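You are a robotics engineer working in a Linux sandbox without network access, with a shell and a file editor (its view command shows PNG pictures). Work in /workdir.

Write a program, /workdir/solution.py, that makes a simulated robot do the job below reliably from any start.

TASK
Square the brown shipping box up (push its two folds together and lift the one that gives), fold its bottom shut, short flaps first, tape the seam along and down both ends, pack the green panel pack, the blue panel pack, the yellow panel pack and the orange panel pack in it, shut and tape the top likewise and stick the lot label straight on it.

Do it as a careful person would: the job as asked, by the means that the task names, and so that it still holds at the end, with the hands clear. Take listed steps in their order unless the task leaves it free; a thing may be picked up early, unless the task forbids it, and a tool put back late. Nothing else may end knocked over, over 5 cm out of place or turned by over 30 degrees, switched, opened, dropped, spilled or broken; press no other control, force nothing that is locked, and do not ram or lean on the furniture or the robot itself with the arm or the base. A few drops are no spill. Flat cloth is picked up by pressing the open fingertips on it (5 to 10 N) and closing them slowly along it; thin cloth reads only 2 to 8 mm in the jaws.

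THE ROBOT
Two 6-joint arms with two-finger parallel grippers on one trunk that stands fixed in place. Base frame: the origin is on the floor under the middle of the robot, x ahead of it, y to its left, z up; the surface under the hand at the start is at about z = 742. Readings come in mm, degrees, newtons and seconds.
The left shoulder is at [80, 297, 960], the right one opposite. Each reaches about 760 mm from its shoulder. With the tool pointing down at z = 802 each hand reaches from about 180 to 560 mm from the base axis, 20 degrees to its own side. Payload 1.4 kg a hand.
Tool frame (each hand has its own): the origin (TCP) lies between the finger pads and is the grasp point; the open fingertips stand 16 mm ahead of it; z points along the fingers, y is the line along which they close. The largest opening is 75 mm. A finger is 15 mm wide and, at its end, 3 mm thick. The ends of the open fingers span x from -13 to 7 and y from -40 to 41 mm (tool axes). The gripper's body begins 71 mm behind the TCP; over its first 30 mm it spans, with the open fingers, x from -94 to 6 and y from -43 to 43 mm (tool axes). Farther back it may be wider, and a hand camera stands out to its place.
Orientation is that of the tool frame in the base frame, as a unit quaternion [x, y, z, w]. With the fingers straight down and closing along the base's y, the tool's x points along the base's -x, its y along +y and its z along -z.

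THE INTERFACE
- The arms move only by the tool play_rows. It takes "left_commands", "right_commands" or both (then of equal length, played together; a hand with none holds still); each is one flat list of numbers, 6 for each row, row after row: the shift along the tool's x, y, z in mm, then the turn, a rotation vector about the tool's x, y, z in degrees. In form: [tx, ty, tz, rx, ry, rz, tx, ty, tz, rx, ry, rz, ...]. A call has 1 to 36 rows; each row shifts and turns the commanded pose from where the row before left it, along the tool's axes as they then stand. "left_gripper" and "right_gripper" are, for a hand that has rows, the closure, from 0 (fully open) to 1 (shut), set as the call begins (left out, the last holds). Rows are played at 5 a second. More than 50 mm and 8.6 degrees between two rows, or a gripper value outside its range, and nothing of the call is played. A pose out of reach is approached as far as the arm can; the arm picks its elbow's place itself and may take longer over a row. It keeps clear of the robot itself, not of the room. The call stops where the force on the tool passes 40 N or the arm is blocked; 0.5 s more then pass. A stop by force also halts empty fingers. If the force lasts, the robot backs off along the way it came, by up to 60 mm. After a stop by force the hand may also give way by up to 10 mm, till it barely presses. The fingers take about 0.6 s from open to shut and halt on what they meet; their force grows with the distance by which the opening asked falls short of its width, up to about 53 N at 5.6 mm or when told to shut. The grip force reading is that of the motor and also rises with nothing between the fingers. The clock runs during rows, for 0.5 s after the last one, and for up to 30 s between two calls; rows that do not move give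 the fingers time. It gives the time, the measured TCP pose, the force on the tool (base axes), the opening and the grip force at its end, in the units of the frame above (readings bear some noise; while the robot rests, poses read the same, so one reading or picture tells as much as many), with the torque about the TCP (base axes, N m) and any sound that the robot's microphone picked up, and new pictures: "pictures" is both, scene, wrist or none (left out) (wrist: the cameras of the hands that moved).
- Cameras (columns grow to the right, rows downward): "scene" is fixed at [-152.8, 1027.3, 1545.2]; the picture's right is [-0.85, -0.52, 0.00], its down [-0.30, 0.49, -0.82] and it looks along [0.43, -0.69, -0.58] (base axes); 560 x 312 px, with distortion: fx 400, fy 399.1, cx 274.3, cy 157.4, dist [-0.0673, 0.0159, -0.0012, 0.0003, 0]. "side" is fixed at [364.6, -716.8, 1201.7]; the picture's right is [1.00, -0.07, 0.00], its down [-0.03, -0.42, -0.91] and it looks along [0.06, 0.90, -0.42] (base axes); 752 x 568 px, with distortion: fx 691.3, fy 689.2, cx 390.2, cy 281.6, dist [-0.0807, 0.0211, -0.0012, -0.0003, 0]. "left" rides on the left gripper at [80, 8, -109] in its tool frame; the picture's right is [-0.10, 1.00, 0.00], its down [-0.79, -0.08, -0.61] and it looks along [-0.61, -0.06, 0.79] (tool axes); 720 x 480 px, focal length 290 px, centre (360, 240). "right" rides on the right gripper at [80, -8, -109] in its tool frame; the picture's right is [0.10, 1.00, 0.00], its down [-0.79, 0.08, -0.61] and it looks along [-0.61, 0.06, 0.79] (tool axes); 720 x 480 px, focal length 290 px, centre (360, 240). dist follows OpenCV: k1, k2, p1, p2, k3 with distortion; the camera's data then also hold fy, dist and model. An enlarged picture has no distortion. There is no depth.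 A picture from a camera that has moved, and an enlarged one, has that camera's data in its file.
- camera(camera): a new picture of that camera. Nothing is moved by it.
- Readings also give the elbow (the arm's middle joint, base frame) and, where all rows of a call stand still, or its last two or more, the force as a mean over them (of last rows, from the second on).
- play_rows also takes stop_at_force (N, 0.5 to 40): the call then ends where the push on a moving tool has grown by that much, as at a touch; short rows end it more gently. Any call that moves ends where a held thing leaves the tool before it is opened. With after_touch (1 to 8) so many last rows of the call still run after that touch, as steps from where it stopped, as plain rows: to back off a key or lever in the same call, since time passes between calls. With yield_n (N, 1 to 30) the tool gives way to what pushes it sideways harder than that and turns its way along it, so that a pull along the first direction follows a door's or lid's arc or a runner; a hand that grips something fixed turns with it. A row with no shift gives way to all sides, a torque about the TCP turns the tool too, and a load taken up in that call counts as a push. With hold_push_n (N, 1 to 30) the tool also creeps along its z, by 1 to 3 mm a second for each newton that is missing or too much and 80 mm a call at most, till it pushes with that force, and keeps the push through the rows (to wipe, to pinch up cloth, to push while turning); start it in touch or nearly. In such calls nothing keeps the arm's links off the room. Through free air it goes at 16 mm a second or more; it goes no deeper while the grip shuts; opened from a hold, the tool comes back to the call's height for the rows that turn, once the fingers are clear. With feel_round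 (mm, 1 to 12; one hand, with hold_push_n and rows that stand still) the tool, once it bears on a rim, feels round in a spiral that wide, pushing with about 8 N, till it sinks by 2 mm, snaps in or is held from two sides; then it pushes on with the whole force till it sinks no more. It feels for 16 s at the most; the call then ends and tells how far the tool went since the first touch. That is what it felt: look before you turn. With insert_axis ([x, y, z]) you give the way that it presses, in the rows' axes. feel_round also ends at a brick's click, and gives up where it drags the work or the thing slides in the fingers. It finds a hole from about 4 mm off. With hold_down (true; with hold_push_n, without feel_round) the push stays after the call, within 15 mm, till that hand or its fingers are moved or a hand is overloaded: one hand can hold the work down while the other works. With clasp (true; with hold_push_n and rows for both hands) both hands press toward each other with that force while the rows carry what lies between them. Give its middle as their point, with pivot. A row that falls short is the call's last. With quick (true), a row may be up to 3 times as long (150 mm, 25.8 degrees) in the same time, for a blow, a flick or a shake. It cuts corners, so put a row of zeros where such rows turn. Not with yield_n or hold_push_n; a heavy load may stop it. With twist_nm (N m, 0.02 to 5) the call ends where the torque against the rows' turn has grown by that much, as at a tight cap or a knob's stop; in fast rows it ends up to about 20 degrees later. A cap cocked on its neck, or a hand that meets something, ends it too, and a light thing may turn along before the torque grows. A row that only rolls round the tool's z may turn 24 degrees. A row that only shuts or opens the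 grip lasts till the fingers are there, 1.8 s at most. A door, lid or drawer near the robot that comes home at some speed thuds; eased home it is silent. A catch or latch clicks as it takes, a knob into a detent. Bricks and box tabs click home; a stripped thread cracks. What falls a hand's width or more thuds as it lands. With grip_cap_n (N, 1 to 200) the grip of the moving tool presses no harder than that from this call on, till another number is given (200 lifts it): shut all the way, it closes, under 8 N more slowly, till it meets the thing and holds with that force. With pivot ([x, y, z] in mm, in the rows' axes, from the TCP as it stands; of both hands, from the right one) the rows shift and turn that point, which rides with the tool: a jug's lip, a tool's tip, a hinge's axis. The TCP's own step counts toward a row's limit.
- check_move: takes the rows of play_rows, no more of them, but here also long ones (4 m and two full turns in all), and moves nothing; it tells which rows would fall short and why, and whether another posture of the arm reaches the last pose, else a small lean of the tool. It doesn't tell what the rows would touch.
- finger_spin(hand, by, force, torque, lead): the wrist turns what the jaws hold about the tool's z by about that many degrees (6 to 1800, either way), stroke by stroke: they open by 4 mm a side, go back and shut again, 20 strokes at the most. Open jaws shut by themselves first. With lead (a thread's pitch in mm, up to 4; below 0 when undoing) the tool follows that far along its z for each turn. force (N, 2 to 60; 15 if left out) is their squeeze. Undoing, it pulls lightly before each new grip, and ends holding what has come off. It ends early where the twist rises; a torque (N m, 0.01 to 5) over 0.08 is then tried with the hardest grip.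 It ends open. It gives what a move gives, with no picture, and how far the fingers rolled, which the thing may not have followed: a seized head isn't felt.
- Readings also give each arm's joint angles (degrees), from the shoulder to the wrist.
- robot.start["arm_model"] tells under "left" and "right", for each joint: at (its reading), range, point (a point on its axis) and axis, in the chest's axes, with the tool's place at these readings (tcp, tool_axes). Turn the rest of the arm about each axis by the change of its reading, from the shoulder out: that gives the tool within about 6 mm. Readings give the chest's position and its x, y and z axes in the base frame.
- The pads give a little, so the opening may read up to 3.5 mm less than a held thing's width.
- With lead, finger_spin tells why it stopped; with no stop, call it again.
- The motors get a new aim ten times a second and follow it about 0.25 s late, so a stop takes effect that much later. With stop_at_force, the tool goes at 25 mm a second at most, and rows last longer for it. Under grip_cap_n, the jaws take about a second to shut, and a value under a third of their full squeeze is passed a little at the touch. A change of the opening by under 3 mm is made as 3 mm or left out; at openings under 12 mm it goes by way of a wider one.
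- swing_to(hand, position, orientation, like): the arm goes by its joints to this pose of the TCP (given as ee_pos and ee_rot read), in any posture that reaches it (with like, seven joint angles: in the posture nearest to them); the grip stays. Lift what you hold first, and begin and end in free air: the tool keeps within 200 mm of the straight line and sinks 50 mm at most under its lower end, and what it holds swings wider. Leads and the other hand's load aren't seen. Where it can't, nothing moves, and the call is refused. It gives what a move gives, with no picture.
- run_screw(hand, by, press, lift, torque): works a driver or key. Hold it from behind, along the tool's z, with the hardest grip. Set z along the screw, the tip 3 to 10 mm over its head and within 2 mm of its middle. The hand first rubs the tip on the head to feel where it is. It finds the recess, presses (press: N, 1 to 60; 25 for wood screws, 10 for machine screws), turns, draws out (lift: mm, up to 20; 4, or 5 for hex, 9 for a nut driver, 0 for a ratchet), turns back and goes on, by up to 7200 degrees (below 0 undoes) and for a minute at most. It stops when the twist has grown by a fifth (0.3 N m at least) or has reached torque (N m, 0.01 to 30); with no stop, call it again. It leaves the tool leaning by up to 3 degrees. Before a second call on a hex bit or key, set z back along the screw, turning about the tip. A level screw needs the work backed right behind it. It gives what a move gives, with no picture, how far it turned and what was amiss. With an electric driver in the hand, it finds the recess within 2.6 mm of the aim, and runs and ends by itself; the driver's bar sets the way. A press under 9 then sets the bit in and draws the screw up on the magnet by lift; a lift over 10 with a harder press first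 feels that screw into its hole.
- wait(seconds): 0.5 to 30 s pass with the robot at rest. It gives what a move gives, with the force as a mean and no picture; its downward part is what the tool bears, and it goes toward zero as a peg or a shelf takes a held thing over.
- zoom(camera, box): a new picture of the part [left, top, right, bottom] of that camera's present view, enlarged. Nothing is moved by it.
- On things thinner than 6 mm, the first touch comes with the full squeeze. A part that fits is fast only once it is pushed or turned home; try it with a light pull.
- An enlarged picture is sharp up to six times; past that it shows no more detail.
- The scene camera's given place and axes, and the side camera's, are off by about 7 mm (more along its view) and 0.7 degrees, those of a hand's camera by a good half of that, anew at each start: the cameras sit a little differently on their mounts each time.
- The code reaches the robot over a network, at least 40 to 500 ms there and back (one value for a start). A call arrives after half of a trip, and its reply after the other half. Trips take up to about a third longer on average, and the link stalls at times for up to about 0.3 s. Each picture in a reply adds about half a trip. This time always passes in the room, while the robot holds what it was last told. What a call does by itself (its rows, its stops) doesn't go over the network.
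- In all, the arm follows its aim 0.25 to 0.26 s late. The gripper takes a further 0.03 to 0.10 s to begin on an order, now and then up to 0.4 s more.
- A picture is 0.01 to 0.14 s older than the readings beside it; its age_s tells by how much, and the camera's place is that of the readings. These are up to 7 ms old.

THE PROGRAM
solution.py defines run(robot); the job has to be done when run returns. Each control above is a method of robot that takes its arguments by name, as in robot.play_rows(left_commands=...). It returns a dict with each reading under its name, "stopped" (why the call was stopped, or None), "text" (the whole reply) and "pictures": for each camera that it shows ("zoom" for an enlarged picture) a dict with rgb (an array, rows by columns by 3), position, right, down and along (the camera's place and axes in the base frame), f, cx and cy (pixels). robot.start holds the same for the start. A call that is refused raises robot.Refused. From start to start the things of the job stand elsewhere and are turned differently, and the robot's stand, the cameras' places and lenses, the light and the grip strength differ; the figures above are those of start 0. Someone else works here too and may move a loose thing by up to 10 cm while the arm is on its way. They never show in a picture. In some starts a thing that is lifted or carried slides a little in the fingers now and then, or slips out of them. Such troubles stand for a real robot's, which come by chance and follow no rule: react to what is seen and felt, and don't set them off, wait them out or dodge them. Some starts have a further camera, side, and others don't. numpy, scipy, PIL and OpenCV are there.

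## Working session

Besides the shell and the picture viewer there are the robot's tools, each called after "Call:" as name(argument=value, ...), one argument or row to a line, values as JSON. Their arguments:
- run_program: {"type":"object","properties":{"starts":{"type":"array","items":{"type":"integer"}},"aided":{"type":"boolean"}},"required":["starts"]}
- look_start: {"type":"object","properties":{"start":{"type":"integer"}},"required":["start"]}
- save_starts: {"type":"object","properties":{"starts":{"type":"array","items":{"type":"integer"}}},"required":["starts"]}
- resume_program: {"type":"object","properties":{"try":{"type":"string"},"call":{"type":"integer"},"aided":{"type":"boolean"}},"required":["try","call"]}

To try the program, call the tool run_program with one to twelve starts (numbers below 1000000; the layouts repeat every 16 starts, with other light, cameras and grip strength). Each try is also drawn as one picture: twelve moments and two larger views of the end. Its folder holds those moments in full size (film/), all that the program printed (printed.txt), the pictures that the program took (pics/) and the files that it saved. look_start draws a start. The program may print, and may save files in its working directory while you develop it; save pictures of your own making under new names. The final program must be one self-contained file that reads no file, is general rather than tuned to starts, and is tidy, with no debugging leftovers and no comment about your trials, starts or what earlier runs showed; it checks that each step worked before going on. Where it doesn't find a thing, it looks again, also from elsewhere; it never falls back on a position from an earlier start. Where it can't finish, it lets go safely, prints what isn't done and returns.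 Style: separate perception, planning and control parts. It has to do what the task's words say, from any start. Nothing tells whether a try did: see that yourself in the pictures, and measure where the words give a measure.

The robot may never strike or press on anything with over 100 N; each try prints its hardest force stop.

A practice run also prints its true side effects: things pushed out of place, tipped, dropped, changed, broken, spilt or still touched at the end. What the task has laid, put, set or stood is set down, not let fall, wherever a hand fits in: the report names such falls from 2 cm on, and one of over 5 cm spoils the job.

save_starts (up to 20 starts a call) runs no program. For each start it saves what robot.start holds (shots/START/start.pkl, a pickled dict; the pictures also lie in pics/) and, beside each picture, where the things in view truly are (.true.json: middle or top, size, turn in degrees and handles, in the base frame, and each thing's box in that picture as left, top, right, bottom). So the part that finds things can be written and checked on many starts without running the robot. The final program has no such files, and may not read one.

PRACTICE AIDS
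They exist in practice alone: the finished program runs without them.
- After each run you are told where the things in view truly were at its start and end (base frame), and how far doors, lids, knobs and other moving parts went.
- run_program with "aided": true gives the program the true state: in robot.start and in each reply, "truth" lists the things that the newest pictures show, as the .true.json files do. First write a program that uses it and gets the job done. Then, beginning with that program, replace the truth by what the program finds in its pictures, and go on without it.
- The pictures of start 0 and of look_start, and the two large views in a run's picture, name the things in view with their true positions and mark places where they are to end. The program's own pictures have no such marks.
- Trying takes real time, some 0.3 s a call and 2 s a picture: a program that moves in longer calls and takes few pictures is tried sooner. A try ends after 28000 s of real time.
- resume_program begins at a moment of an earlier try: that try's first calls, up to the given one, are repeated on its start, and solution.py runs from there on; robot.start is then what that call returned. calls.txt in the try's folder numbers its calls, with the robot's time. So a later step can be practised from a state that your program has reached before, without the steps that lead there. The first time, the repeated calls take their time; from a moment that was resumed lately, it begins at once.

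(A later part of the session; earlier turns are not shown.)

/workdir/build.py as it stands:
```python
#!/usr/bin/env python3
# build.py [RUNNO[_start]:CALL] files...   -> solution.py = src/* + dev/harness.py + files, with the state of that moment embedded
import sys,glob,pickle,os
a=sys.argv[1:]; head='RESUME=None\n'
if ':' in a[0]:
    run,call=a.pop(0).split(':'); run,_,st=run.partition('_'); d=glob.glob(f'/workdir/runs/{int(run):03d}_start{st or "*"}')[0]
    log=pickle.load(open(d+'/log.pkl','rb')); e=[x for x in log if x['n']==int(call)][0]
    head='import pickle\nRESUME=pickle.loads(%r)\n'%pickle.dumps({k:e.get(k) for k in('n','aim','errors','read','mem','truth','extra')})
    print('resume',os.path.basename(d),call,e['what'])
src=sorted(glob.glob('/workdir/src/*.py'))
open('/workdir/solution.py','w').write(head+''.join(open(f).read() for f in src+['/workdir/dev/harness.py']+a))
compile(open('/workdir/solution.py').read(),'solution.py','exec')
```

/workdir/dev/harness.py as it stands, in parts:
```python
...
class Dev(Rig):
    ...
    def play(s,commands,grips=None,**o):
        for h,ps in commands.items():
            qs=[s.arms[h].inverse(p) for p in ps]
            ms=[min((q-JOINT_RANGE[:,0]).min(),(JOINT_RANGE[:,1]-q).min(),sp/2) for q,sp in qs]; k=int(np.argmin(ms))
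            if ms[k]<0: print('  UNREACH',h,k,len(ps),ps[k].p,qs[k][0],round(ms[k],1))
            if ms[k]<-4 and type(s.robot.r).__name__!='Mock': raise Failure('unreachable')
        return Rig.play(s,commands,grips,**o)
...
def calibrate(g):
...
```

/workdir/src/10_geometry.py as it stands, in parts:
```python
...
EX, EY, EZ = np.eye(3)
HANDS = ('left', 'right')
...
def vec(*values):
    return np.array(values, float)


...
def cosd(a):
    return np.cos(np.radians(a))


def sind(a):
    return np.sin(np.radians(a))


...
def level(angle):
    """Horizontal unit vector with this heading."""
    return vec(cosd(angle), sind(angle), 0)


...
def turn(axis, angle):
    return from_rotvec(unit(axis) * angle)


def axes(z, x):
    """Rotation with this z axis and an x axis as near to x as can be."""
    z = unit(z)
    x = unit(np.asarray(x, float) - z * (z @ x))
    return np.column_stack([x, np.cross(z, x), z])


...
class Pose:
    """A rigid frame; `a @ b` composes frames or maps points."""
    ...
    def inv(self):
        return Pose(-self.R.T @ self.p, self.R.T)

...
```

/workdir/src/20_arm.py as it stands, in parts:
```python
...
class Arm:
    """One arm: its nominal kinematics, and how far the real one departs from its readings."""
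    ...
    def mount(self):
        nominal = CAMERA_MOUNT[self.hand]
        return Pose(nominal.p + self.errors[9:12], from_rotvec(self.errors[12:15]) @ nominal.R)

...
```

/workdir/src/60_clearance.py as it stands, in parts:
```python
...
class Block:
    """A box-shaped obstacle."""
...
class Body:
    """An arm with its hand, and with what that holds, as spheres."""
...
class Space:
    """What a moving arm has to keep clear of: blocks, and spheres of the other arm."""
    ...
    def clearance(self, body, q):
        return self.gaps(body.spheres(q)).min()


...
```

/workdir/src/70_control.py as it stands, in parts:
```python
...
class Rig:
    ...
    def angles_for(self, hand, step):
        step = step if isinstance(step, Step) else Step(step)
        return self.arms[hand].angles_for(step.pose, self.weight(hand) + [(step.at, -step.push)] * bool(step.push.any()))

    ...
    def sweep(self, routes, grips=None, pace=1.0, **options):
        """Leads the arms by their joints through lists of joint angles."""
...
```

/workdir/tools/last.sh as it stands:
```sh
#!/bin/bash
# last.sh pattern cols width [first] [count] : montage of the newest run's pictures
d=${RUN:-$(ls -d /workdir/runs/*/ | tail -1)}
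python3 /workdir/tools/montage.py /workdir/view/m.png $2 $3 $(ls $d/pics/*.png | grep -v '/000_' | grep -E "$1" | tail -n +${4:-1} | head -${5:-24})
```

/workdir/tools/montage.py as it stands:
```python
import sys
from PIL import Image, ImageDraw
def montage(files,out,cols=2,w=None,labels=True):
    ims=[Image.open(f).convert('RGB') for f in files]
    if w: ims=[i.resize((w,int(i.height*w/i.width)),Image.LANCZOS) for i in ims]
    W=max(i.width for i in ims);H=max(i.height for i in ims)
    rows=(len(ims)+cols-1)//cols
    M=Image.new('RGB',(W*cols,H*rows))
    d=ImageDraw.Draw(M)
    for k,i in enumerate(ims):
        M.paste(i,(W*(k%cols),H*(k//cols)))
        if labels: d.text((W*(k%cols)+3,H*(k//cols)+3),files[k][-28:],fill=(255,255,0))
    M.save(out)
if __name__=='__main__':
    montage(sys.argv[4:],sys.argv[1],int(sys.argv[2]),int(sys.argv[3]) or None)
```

Call:
resume_program(
  try="058_start0",
  call=351,
  aided=true,
)

```text
start 0: the program ran to its end; ended at 743 s after 30 calls; force stops 0; side effects: none; picture: runs/059_start0/film.png
truly, at the start (base frame, mm): brown shipping box middle [430.0, 105.0, 744.0], turned -94.0 degrees; green panel pack middle [298.0, 418.0, 760.0], turned -43.0 degrees; brown shipping box inside top [385.0, 108.0, 820.0], turned -94.0 degrees; blue panel pack middle [335.0, 299.0, 760.0], turned 27.0 degrees; yellow panel pack middle [322.0, -218.0, 761.0], turned -16.0 degrees; orange panel pack middle [494.0, -202.0, 760.0], turned 10.0 degrees; lot label middle [397.0, 425.0, 815.0], turned -84.0 degrees; brown shipping box back bottom flap middle [330.0, -38.0, 753.0], turned to 0.0 degrees (shut 90.0, open 0.0); brown shipping box right bottom flap middle [331.0, -73.0, 746.0], turned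 to -0.0 degrees (shut 90.0, open 0.0); brown shipping box back wall middle [418.0, -45.0, 753.0], turned to 178.0 degrees (shut 90.0, open 0.0); brown shipping box right wall middle [415.0, -80.0, 746.0], turned to 2.0 degrees (shut 90.0, open 0.0); brown shipping box front bottom flap middle [341.0, 112.0, 744.0], turned to 0.0 degrees (shut 90.0, open 0.0); brown shipping box left bottom flap middle [348.0, 147.0, 750.0], turned to 0.0 degrees (shut 90.0, open 0.0); brown shipping box left wall middle [433.0, 140.0, 750.0], turned to 2.0 degrees (shut 90.0, open 0.0); brown shipping box back top flap middle [507.0, -52.0, 753.0], turned to 0.0 degrees (shut 90.0, open 0.0); label feeder middle [434.0, 429.0, 777.0], turned -84.0 degrees
truly, at the end (base frame, mm): brown shipping box middle [459.0, 25.0, 794.0], turned -54.0 degrees; lot label middle [436.0, 12.0, 848.0], turned -144.0 degrees; brown shipping box front top flap middle [428.0, 3.0, 845.0], turned to 90.3 degrees (shut 90.0, open 0.0); brown shipping box back top flap middle [366.0, -43.0, 845.0], turned to 90.2 degrees (shut 90.0, open 0.0); brown shipping box right top flap middle [441.0, -80.0, 841.0], turned to 90.0 degrees (shut 90.0, open 0.0); brown shipping box left top flap middle [354.0, 39.0, 841.0], turned to 89.9 degrees (shut 90.0, open 0.0); brown shipping box back wall middle [335.0, -66.0, 794.0], turned to 90.2 degrees (shut 90.0, open 0.0); brown shipping box right wall middle [463.0, -110.0, 794.0], turned to 89.8 degrees (shut 90.0, open 0.0); brown shipping box left wall middle [331.0, 70.0, 794.0], turned to 89.8 degrees (shut 90.0, open 0.0); label feeder middle [434.0, 429.0, 777.0], turned -84.0 degrees; boxing leaflet middle [743.0, 81.0, 873.0], turned -84.0 degrees; red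 tape gun middle [448.0, -335.0, 769.0], turned 6.0 degrees
truly, parts that move: brown shipping box back bottom flap turns from 90 (shut) to 0 (open) degrees: 0 at the start, 0 to 0 on the way, 0 at the end; brown shipping box right bottom flap turns from 90 (shut) to 0 (open) degrees: -0 at the start, -0 to -0 on the way, -0 at the end; brown shipping box back wall turns from 90 (shut) to 0 (open) degrees: 178 at the start, 90.2 to 178 on the way, 90.2 at the end; brown shipping box right wall turns from 90 (shut) to 0 (open) degrees: 2 at the start, 2 to 89.8 on the way, 89.8 at the end; brown shipping box front bottom flap turns from 90 (shut) to 0 (open) degrees: 0 at the start, 0 to 0 on the way, 0 at the end; brown shipping box left bottom flap turns from 90 (shut) to 0 (open) degrees: 0 at the start, 0 to 0 on the way, 0 at the end; brown shipping box left wall turns from 90 (shut) to 0 (open) degrees: 2 at the start, 2 to 89.8 on the way, 89.8 at the end; brown shipping box back top flap turns from 90 (shut) to 0 (open) degrees: 0 at the start, 0 to 90.3 on the way, 90.2 at the end
30 [443.3 -16.3 847. ] -56.0
[359] t=716.4 over | l [440.2  29.8 884.8] lag[4.1 3.8 5. ] F[-1.2 -0.5  0. ] w0.3
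    label [447.0, -9.0, 870.0] -148.0 24 [849.0, 891.0]
[361] t=718.5 dz 22 | l [440.4  27.6 877. ] lag[ 0.3  1.8 -5.5] F[-0.1 -0.4 -0.2] w0.3
    label [449.0, -11.0, 865.0] -147.0 21 [847.0, 883.0]
[363] t=719.9 dz 12 | l [440.   27.1 866.1] lag[ 0.7  2.3 -4.6] F[ 0.1  0.6 -0.4] w0.3
    label [448.0, -12.0, 859.0] -147.0 16 [847.0, 872.0]
[365] t=721.2 dz 4 | l [438.5  27.3 856.7] lag[ 2.1  2.1 -3.2] F[-1.   0.2 -0.6] w0.3
    label [446.0, -13.0, 855.0] -147.0 13 [847.0, 862.0]
27.493940802254595 [ 0.3  0.5 -0.8]
[368] t=728.2 pressed | l [438.7  27.4 856.7] lag[ 1.9  2.  -3.2] F[-0.6  0.5  0.2] w0.3
    label [446.0, -12.0, 855.0] -147.0 12 [847.0, 863.0]
[372] t=730.3 open | l [439.5  26.6 857.9] lag[ 1.2  2.8 -4.4] F[0.9 0.8 0.2] w8.5
    label [447.0, -13.0, 855.0] -147.0 1 [847.0, 864.0]
[374] t=732.0 back15 | l [441.3  39.7 856.5] lag[ 2.2  4.5 -3. ] F[-1.9 -0.4  0.5] w8.5
    label [447.0, -12.0, 851.0] -147.0 1 [847.0, 855.0]
[376] t=734.7 back45 | l [449.5  84.4 885.9] lag[2.6 3.9 3.5] F[ 3.8 -0.1  0.7] w8.5
    label [447.0, -12.0, 849.0] -147.0 1 [847.0, 851.0]
[379] t=742.2 wiped | l [303.1 298.7 949.4] lag[-3.1  1.3  0.7] F[ 0.5 -0.8  0.3] w8.5
    label [436.0, 12.0, 848.0] -144.0 0 [847.0, 848.0]
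```

```bash
cd /workdir; tools/last.sh 'zoom' 4 470 2
```

```text
(no output)
```

View /workdir/view/m.png

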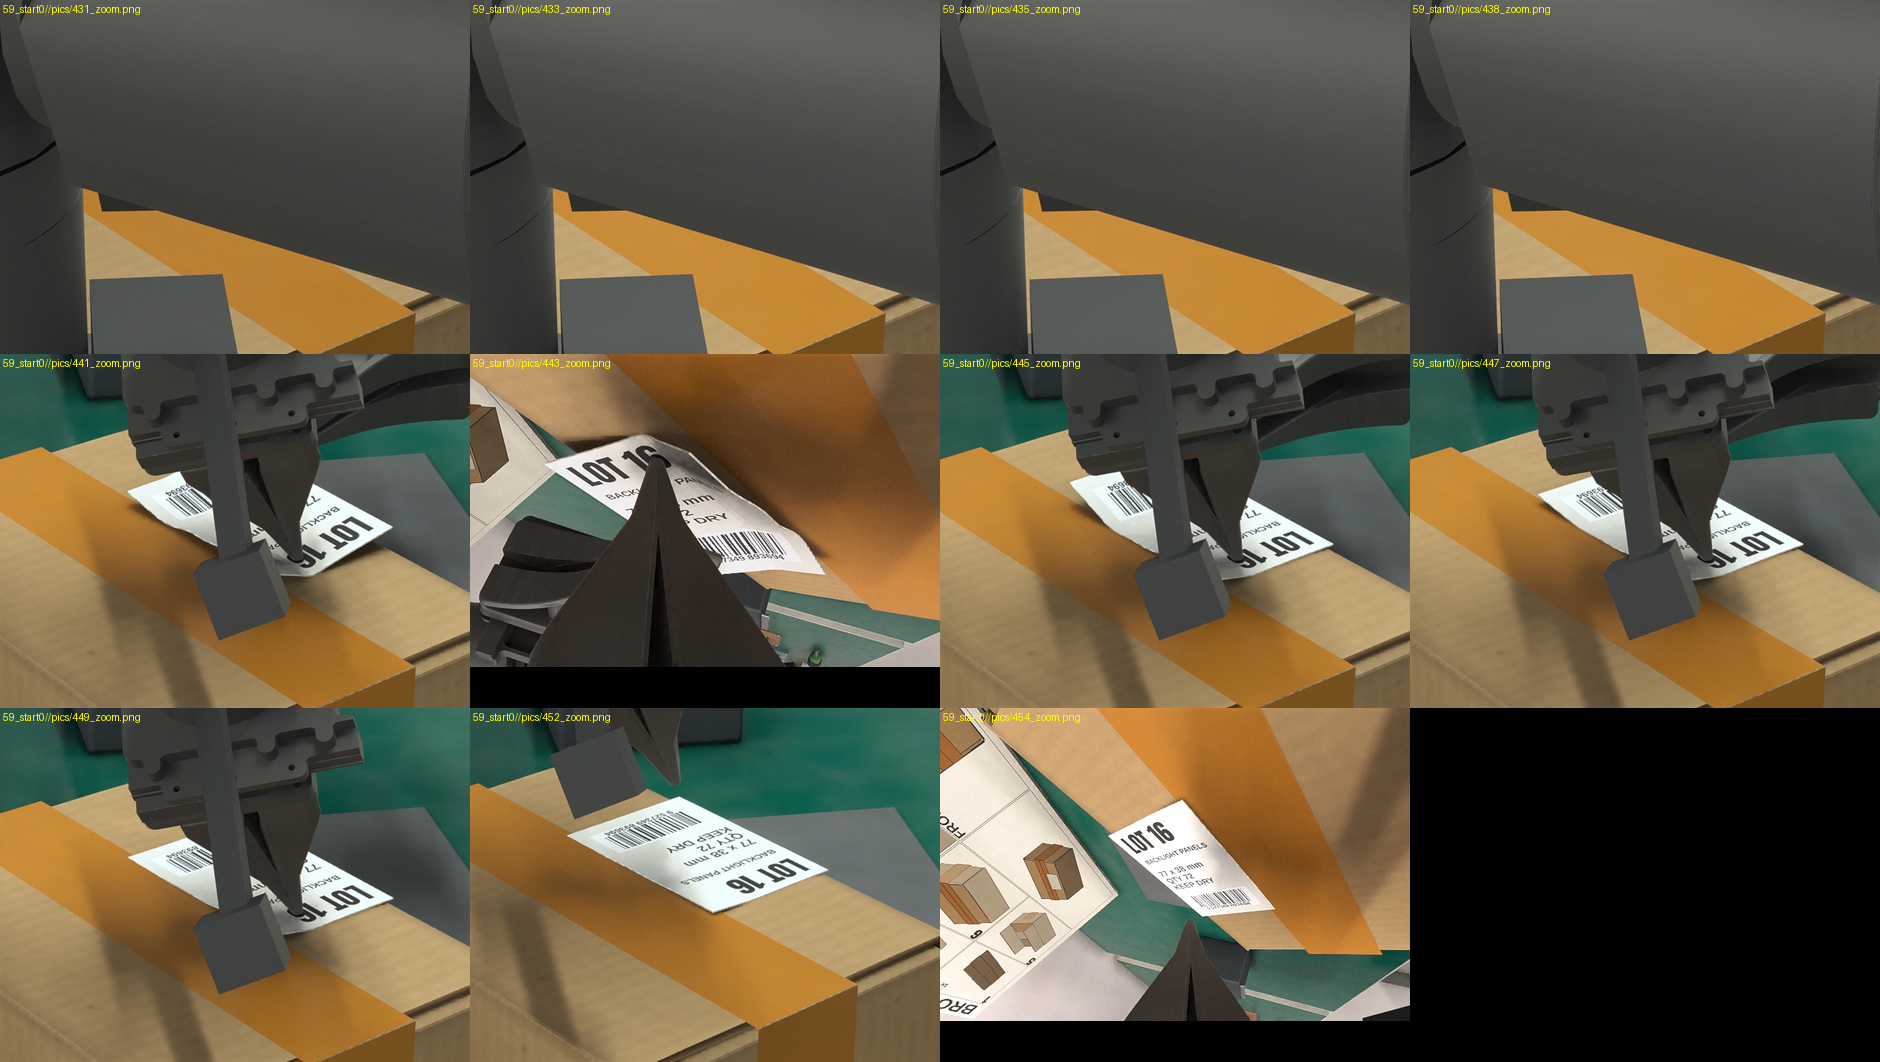

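```bash
cd /workdir
cat dev/e27.py; cat tools/plan.py tools/layouts.py; ls shots shots/116; python3 tools/montage.py view/m.png 4 460 $(for s in $(seq 116 131); do ls shots/$s/pics/*scene*.png 2>/dev/null || ls shots/$s/*scene*.png; done)
```

```text
def main(g):
    B=truebox(g); shut=Block(Pose(B.p-EZ*88,B.R),(226,156,176))
    park_gun(g,shut)
    turn_box(g,B,-85,0); B=truebox(g,flat_pose(B.p,-90)); print(B.p,heading(B.R[:,0])); g.state('turned')
    v=B.R[:,1]; C=B.p-EZ*51; shut=Block(Pose(B.p-EZ*88,B.R),(226,156,176))
    for h in HANDS: g.travel(h,cl(h,C,v,150,140,0,35).pose,g.blocks()+[shut],grip=0)
    g.follow(both(lambda h:[cl(h,C,v,150,x,F,35) for x,F in((125,0),(113,0),(113,3))]),step=5)
    C=vec(C[0],0,C[2]); v=level(0)
    g.follow(both(lambda h:[cl(h,C,v,150,113,3,35)]),step=6,spin=2); g.cam(); g.state('aligned')
    g.follow(both(lambda h:[cl(h,C,v,150,120,0,35)]),step=6); B=truebox(g,flat_pose(C+EZ*51,-90)); C=B.p-EZ*51; print(C,heading(B.R[:,0]))
    go=lambda path,**k:g.follow(both(lambda h:[p[h] for p in path]),**k)
    def roll(at):
        go([at(0,0,120,0),at(0,0,113,0),at(0,0)],step=6,spin=4,rest=2); g.cam(); g.state('clasped'); g.show()
        go([at(t) for t in range(0,46,5)],step=12); g.cam(); g.state('45'); g.show()
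        go([at(t) for t in range(50,91,5)],step=12); g.cam(); g.state('90'); g.show()
        go([at(90,-3)],step=4); g.cam(); g.state('down'); g.show()
        go([at(90,-3,113,0),at(90,-3,125,0)],step=6); g.cam(); g.state('free'); print(g.T['box left wall']['centre'],g.T['box right wall']['centre'])
    roll(roll_path(C,v,400,0,122,1,(77,77,126,53),(-35,0)))
    C=vec(400,0,819)
    if type(g.robot.r).__name__!='Mock': C=(np.array(g.T['box left wall']['centre'])+g.T['box right wall']['centre'])/2
    at=roll_path(C,v,400,0,135,1,(126,53,77,77),(-15,0))
    go([at(0,0,125,0)],step=12,spin=6)
    roll(at)
# top-view drawing helper
COL=dict(green=(0,160,0),blue=(0,80,255),yellow=(230,200,0),orange=(255,120,0))
class Plot:
    def __init__(s,k=.3): s.k=k; s.im=np.full((int(720*k),int(1400*k),3),255,np.uint8); s.im[-1]=s.im[:,-1]=0
    def px(s,P): P=np.asarray(P,float); return np.round(np.stack([(700-P[...,1])*s.k,(820-P[...,0])*s.k],-1)).astype(np.int32)
    def rect(s,c,size,yaw,col,fill=True):
        P=s.px(flat_pose((c[0],c[1],0),yaw)@(np.array([[1,1,0],[1,-1,0],[-1,-1,0],[-1,1,0]])*np.array(size)/2))
        cv2.fillConvexPoly(s.im,P,col) if fill else cv2.polylines(s.im,[P],True,col)
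    def circle(s,c,r,col=(180,180,180)): cv2.circle(s.im,tuple(int(x) for x in s.px(c)),int(r*s.k),col)
    def text(s,t): cv2.putText(s.im,t,(3,14),0,.5,(0,0,0))
    def layout(s,T):
        b=T['box']; s.rect(np.array(b['centre'])+level(b['yaw'])*75,(370,253,0),b['yaw'],(210,180,140))
        for c in COL:
            if c+' panel pack' in T: t=T[c+' panel pack']; s.rect(t['centre'],t['size'],t['yaw'],COL[c])
        for k,col in(('label feeder',(120,120,120)),('red tape gun',(255,150,150)),('lot label',(0,0,0))):
            if k in T: s.rect(T[k]['centre'],T[k]['size'],T[k]['yaw'],col)
        for sy in(-300,300): s.circle((60,sy),490)
        s.rect((400,0),(4,4,0),0,(0,0,0))
import json,glob,math
def layout(s):
    T={}
    for f in glob.glob(f'/workdir/shots/{s}/pics/*.true.json'):
        d=json.load(open(f))
        for t in (d if isinstance(d,list) else d['things']): T[t['name'].replace('brown shipping ','')]=t
    return T
def full(s):
    T={}
    for k in [s%16]+[k for k in range(116,136) if k%16==s%16]: T.update(layout(k))
    if 'box' not in T:
        w=T['box right wall']; vx,vy=-w['axis'][0],-w['axis'][1]; ux,uy=vy,-vx; c=w['centre']
        T['box']=dict(name='brown shipping box',centre=[c[0]-185*ux,c[1]-185*uy,744.],yaw=round(math.degrees(math.atan2(uy,ux))),tilt=0)
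    return T
shots:
0
1
10
11
116
117
118
119
12
120
121
122
123
124
125
126
127
128
129
13
130
131
132
133
134
135
14
15
2
3
4
5
6
7
8
9

shots/116:
pics
start.pkl
```

View /workdir/view/m.png

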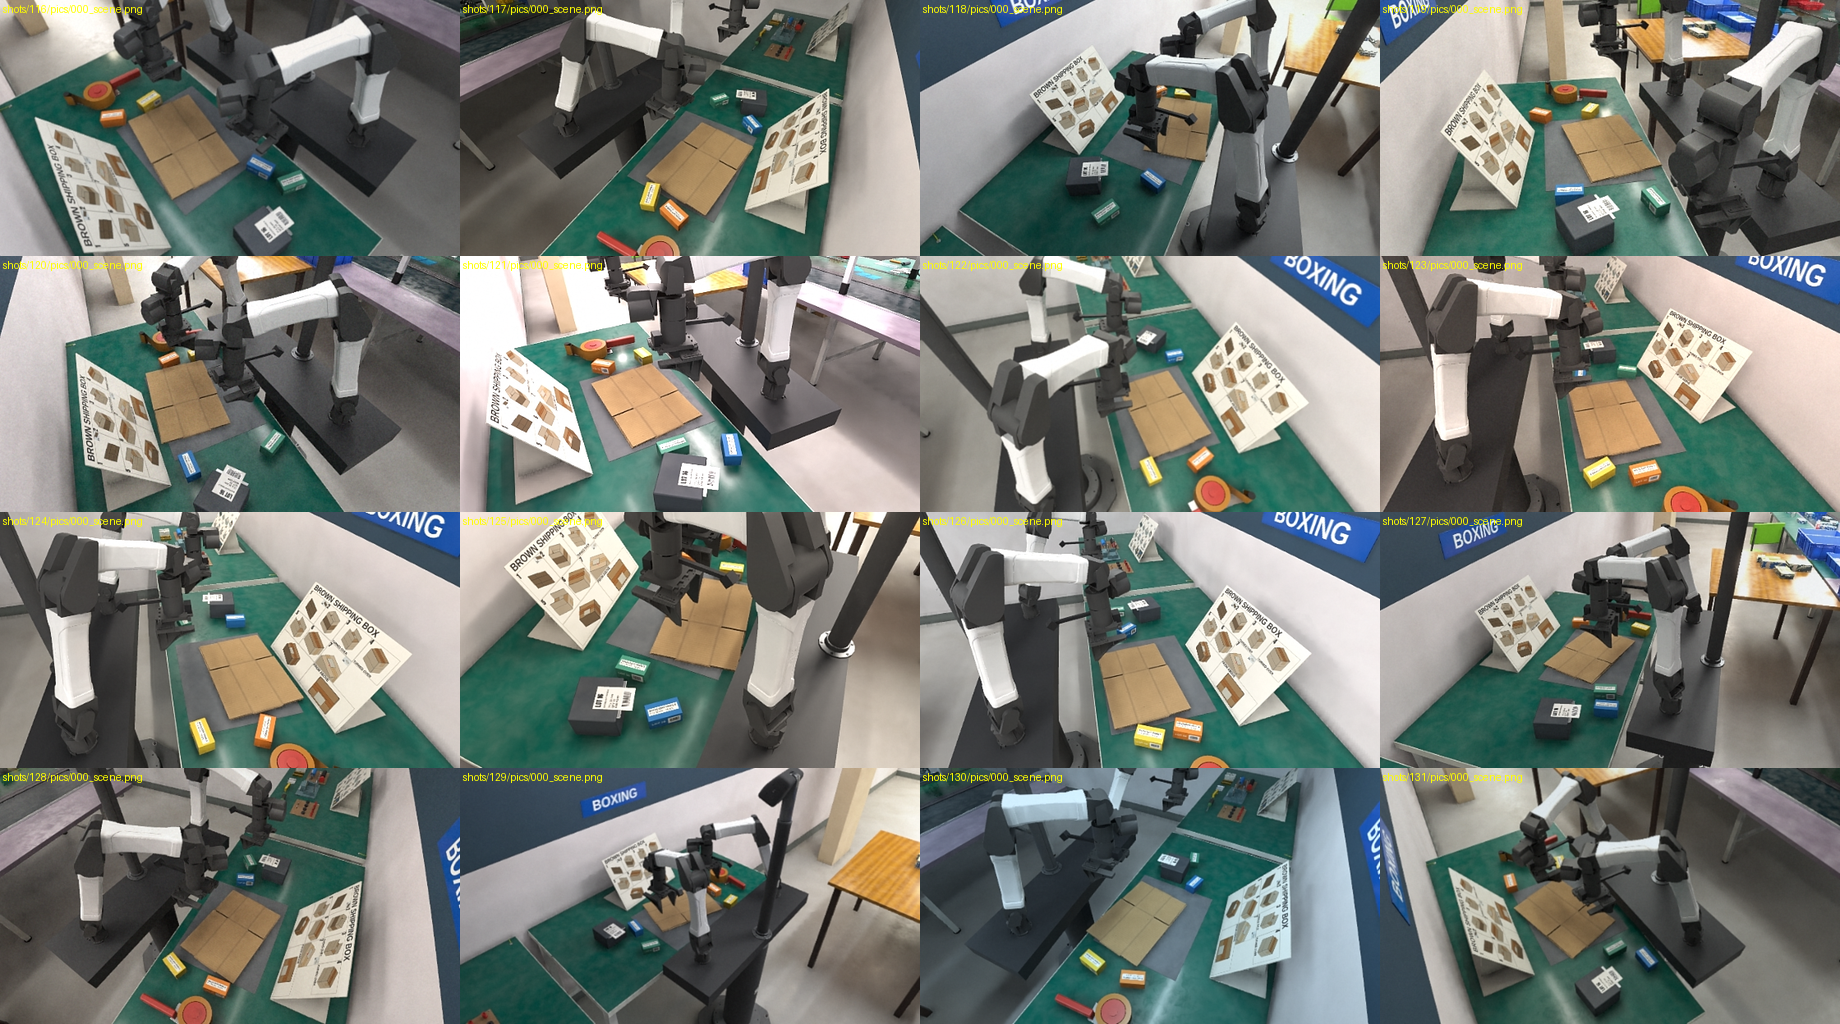

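```bash
cd /workdir; python3 tools/montage.py view/m.png 3 640 shots/116/pics/000_left.png shots/121/pics/000_left.png shots/130/pics/000_left.png shots/117/pics/000_right.png shots/123/pics/000_right.png shots/120/pics/000_right.png $(ls runs/049_start0/pics/*left.png | sed -n '2,3p') $(ls runs/049_start0/pics/*right.png | tail -1)
```

```text
(no output)
```

View /workdir/view/m.png

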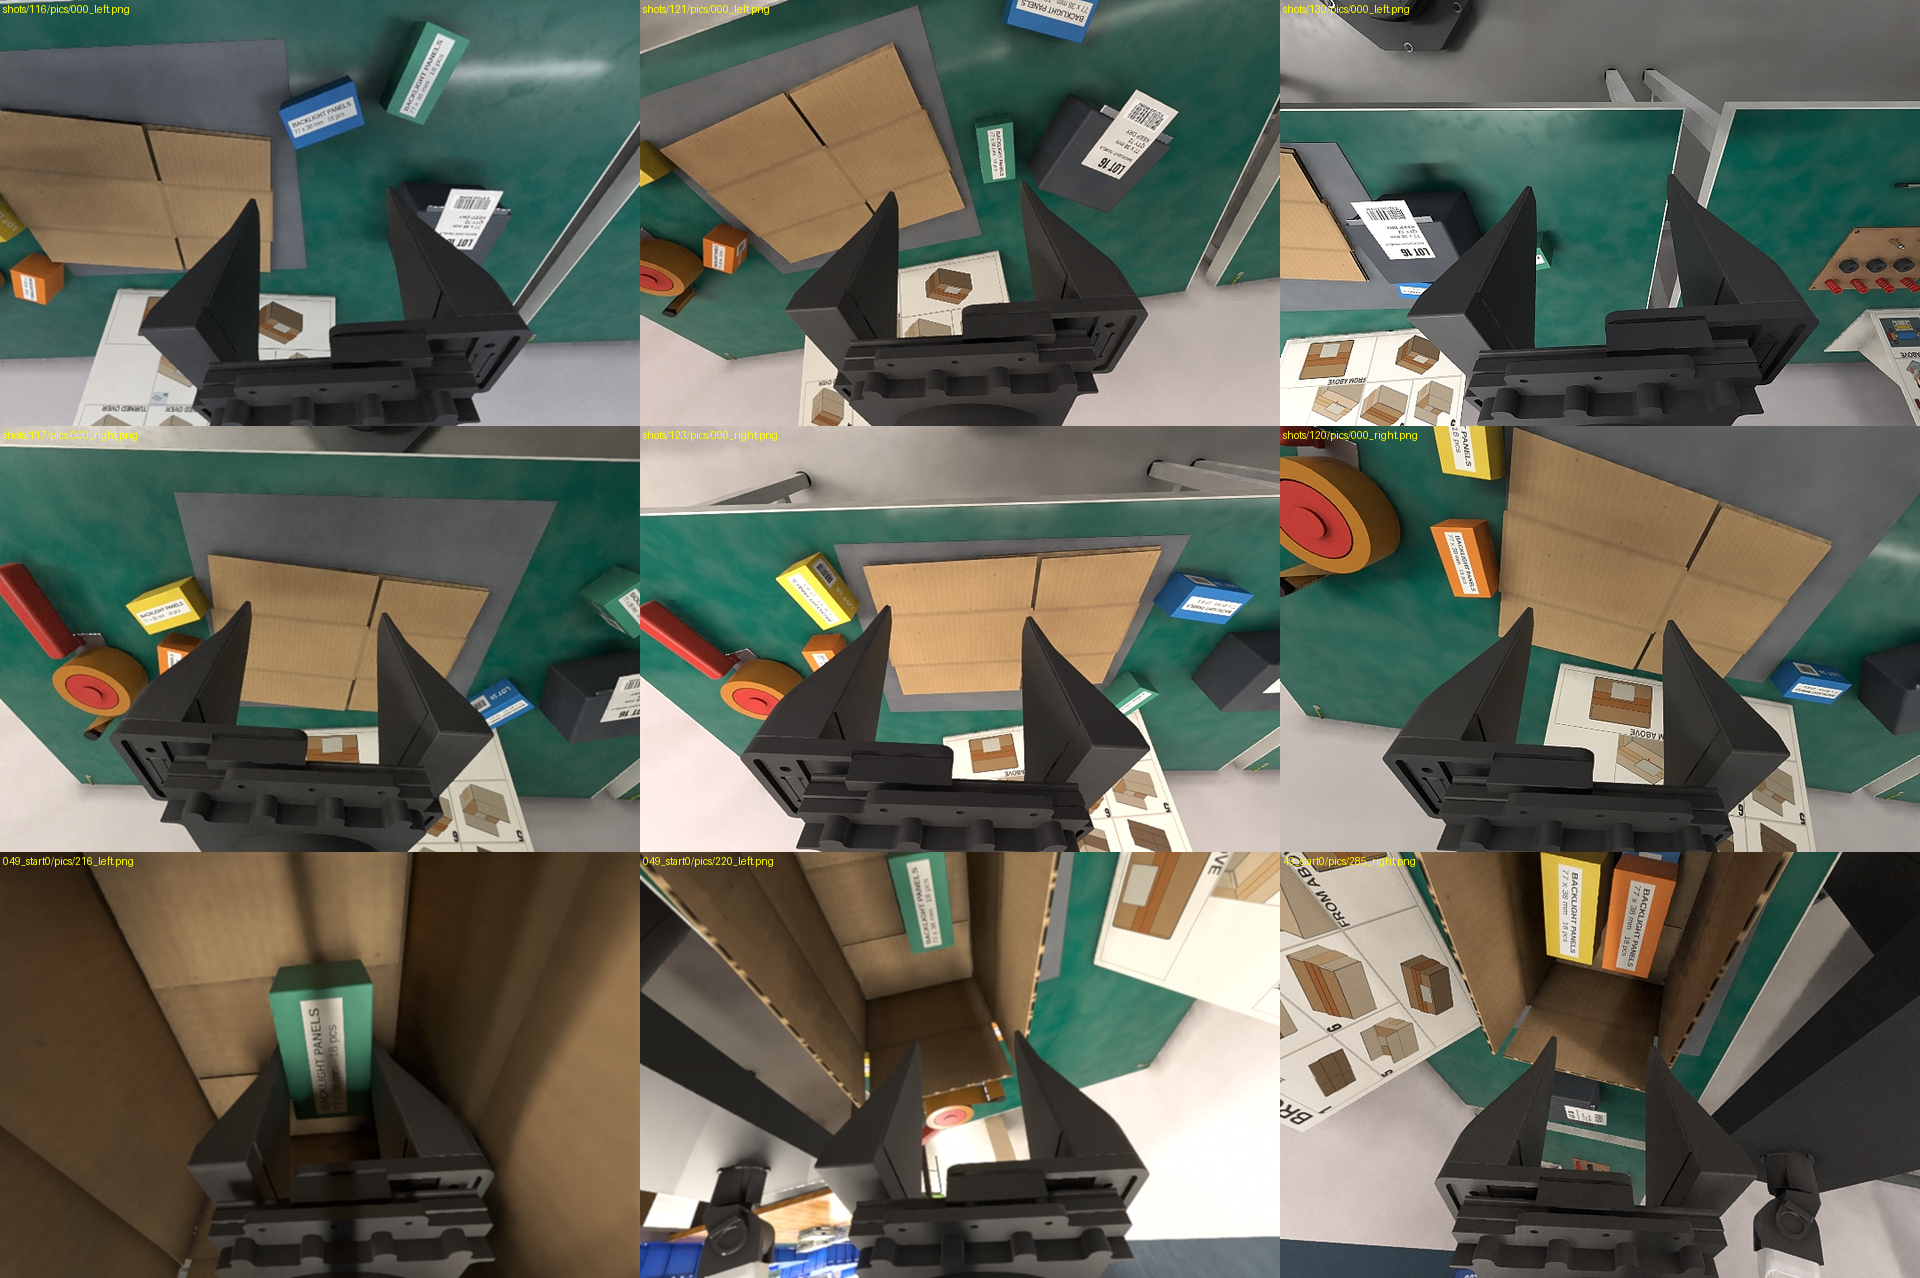

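```bash
cd /workdir; df -h . | tail -1; du -sh runs; cat > /tmp/a.py <<'E'
exec(open('/workdir/tools/lib.py').read())
def eye_pose(arm,target,distance,elevation,azimuth,roll=0):
    ray=level(azimuth)*cosd(elevation)-EZ*sind(elevation)
    R=axes(ray,np.cross(EZ,level(azimuth)))@turn(EZ,roll)@turn(EX,-21)
    return Pose(target-ray*distance,R)@arm.mount().inv()
arm=Arm('left'); b=Body(arm,75); sp=Space([Block(Pose((615,0,885),turn(EY,31)),(12,1460,340)),Block(Pose((500,0,790)),(700,1400,100))])
for t,d,e,a in(((330,430,760),350,78,10),((540,400,760),400,52,5),((330,120,760),350,78,-25),((530,90,760),400,52,-20)):
    P=eye_pose(arm,vec(*t),d,e,a); q,m=arm.angles_for(P); print(P.p,P.R[:,2],P.R[:,0],q,m,sp.clearance(b,q))
E
python3 /tmp/a.py
```

```text
/dev/vda        252G  3.3G   78G   5% /
1.5G	runs
[329.8 428.7 985.9] [-0.1 -0.  -1. ] [-1.  -0.3  0.1] [-23.7  19.5  80.7  84.1  91.2  -8.1] 3.929825149801488 67.21111767446575
[ 410.4  387.4 1002.3] [ 0.4  0.  -0.9] [-0.9 -0.2 -0.4] [-15.2   9.5  88.8  60.1  86.2  -4. ] 27.929905113384365 70.0961810854867
[329.1 119.  985.9] [-0.1  0.  -1. ] [-0.9  0.3  0.1] [31.9 25.6 72.1 86.7 89.4 12.5] 1.338639248955289 64.52584497335079
[ 407.2  133.3 1002.3] [ 0.3 -0.1 -0.9] [-0.9  0.2 -0.4] [25.3 14.6 82.6 61.  91.9 10.5] 27.040789595912543 68.88237557726507
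```

```bash
cd /workdir; cat > dev/e40.py <<'E'
SURVEY=[[-24,17,82,80,91,-8],[-15,10,89,58,86,-4],[25,14,83,59,92,10],[32,22,76,82,89,12]]
def main(g):
    calibrate(g)
    for q in np.array(SURVEY,float):
        g.sweep({h:[q] for h in HANDS}); g.play({h:[g.aim[h]] for h in HANDS},pictures='wrist')
E
./build.py dev/e40.py; tools/dry.py 128 | grep -E 'UNR|EXC|dry'
```

```text
dry time 53
```

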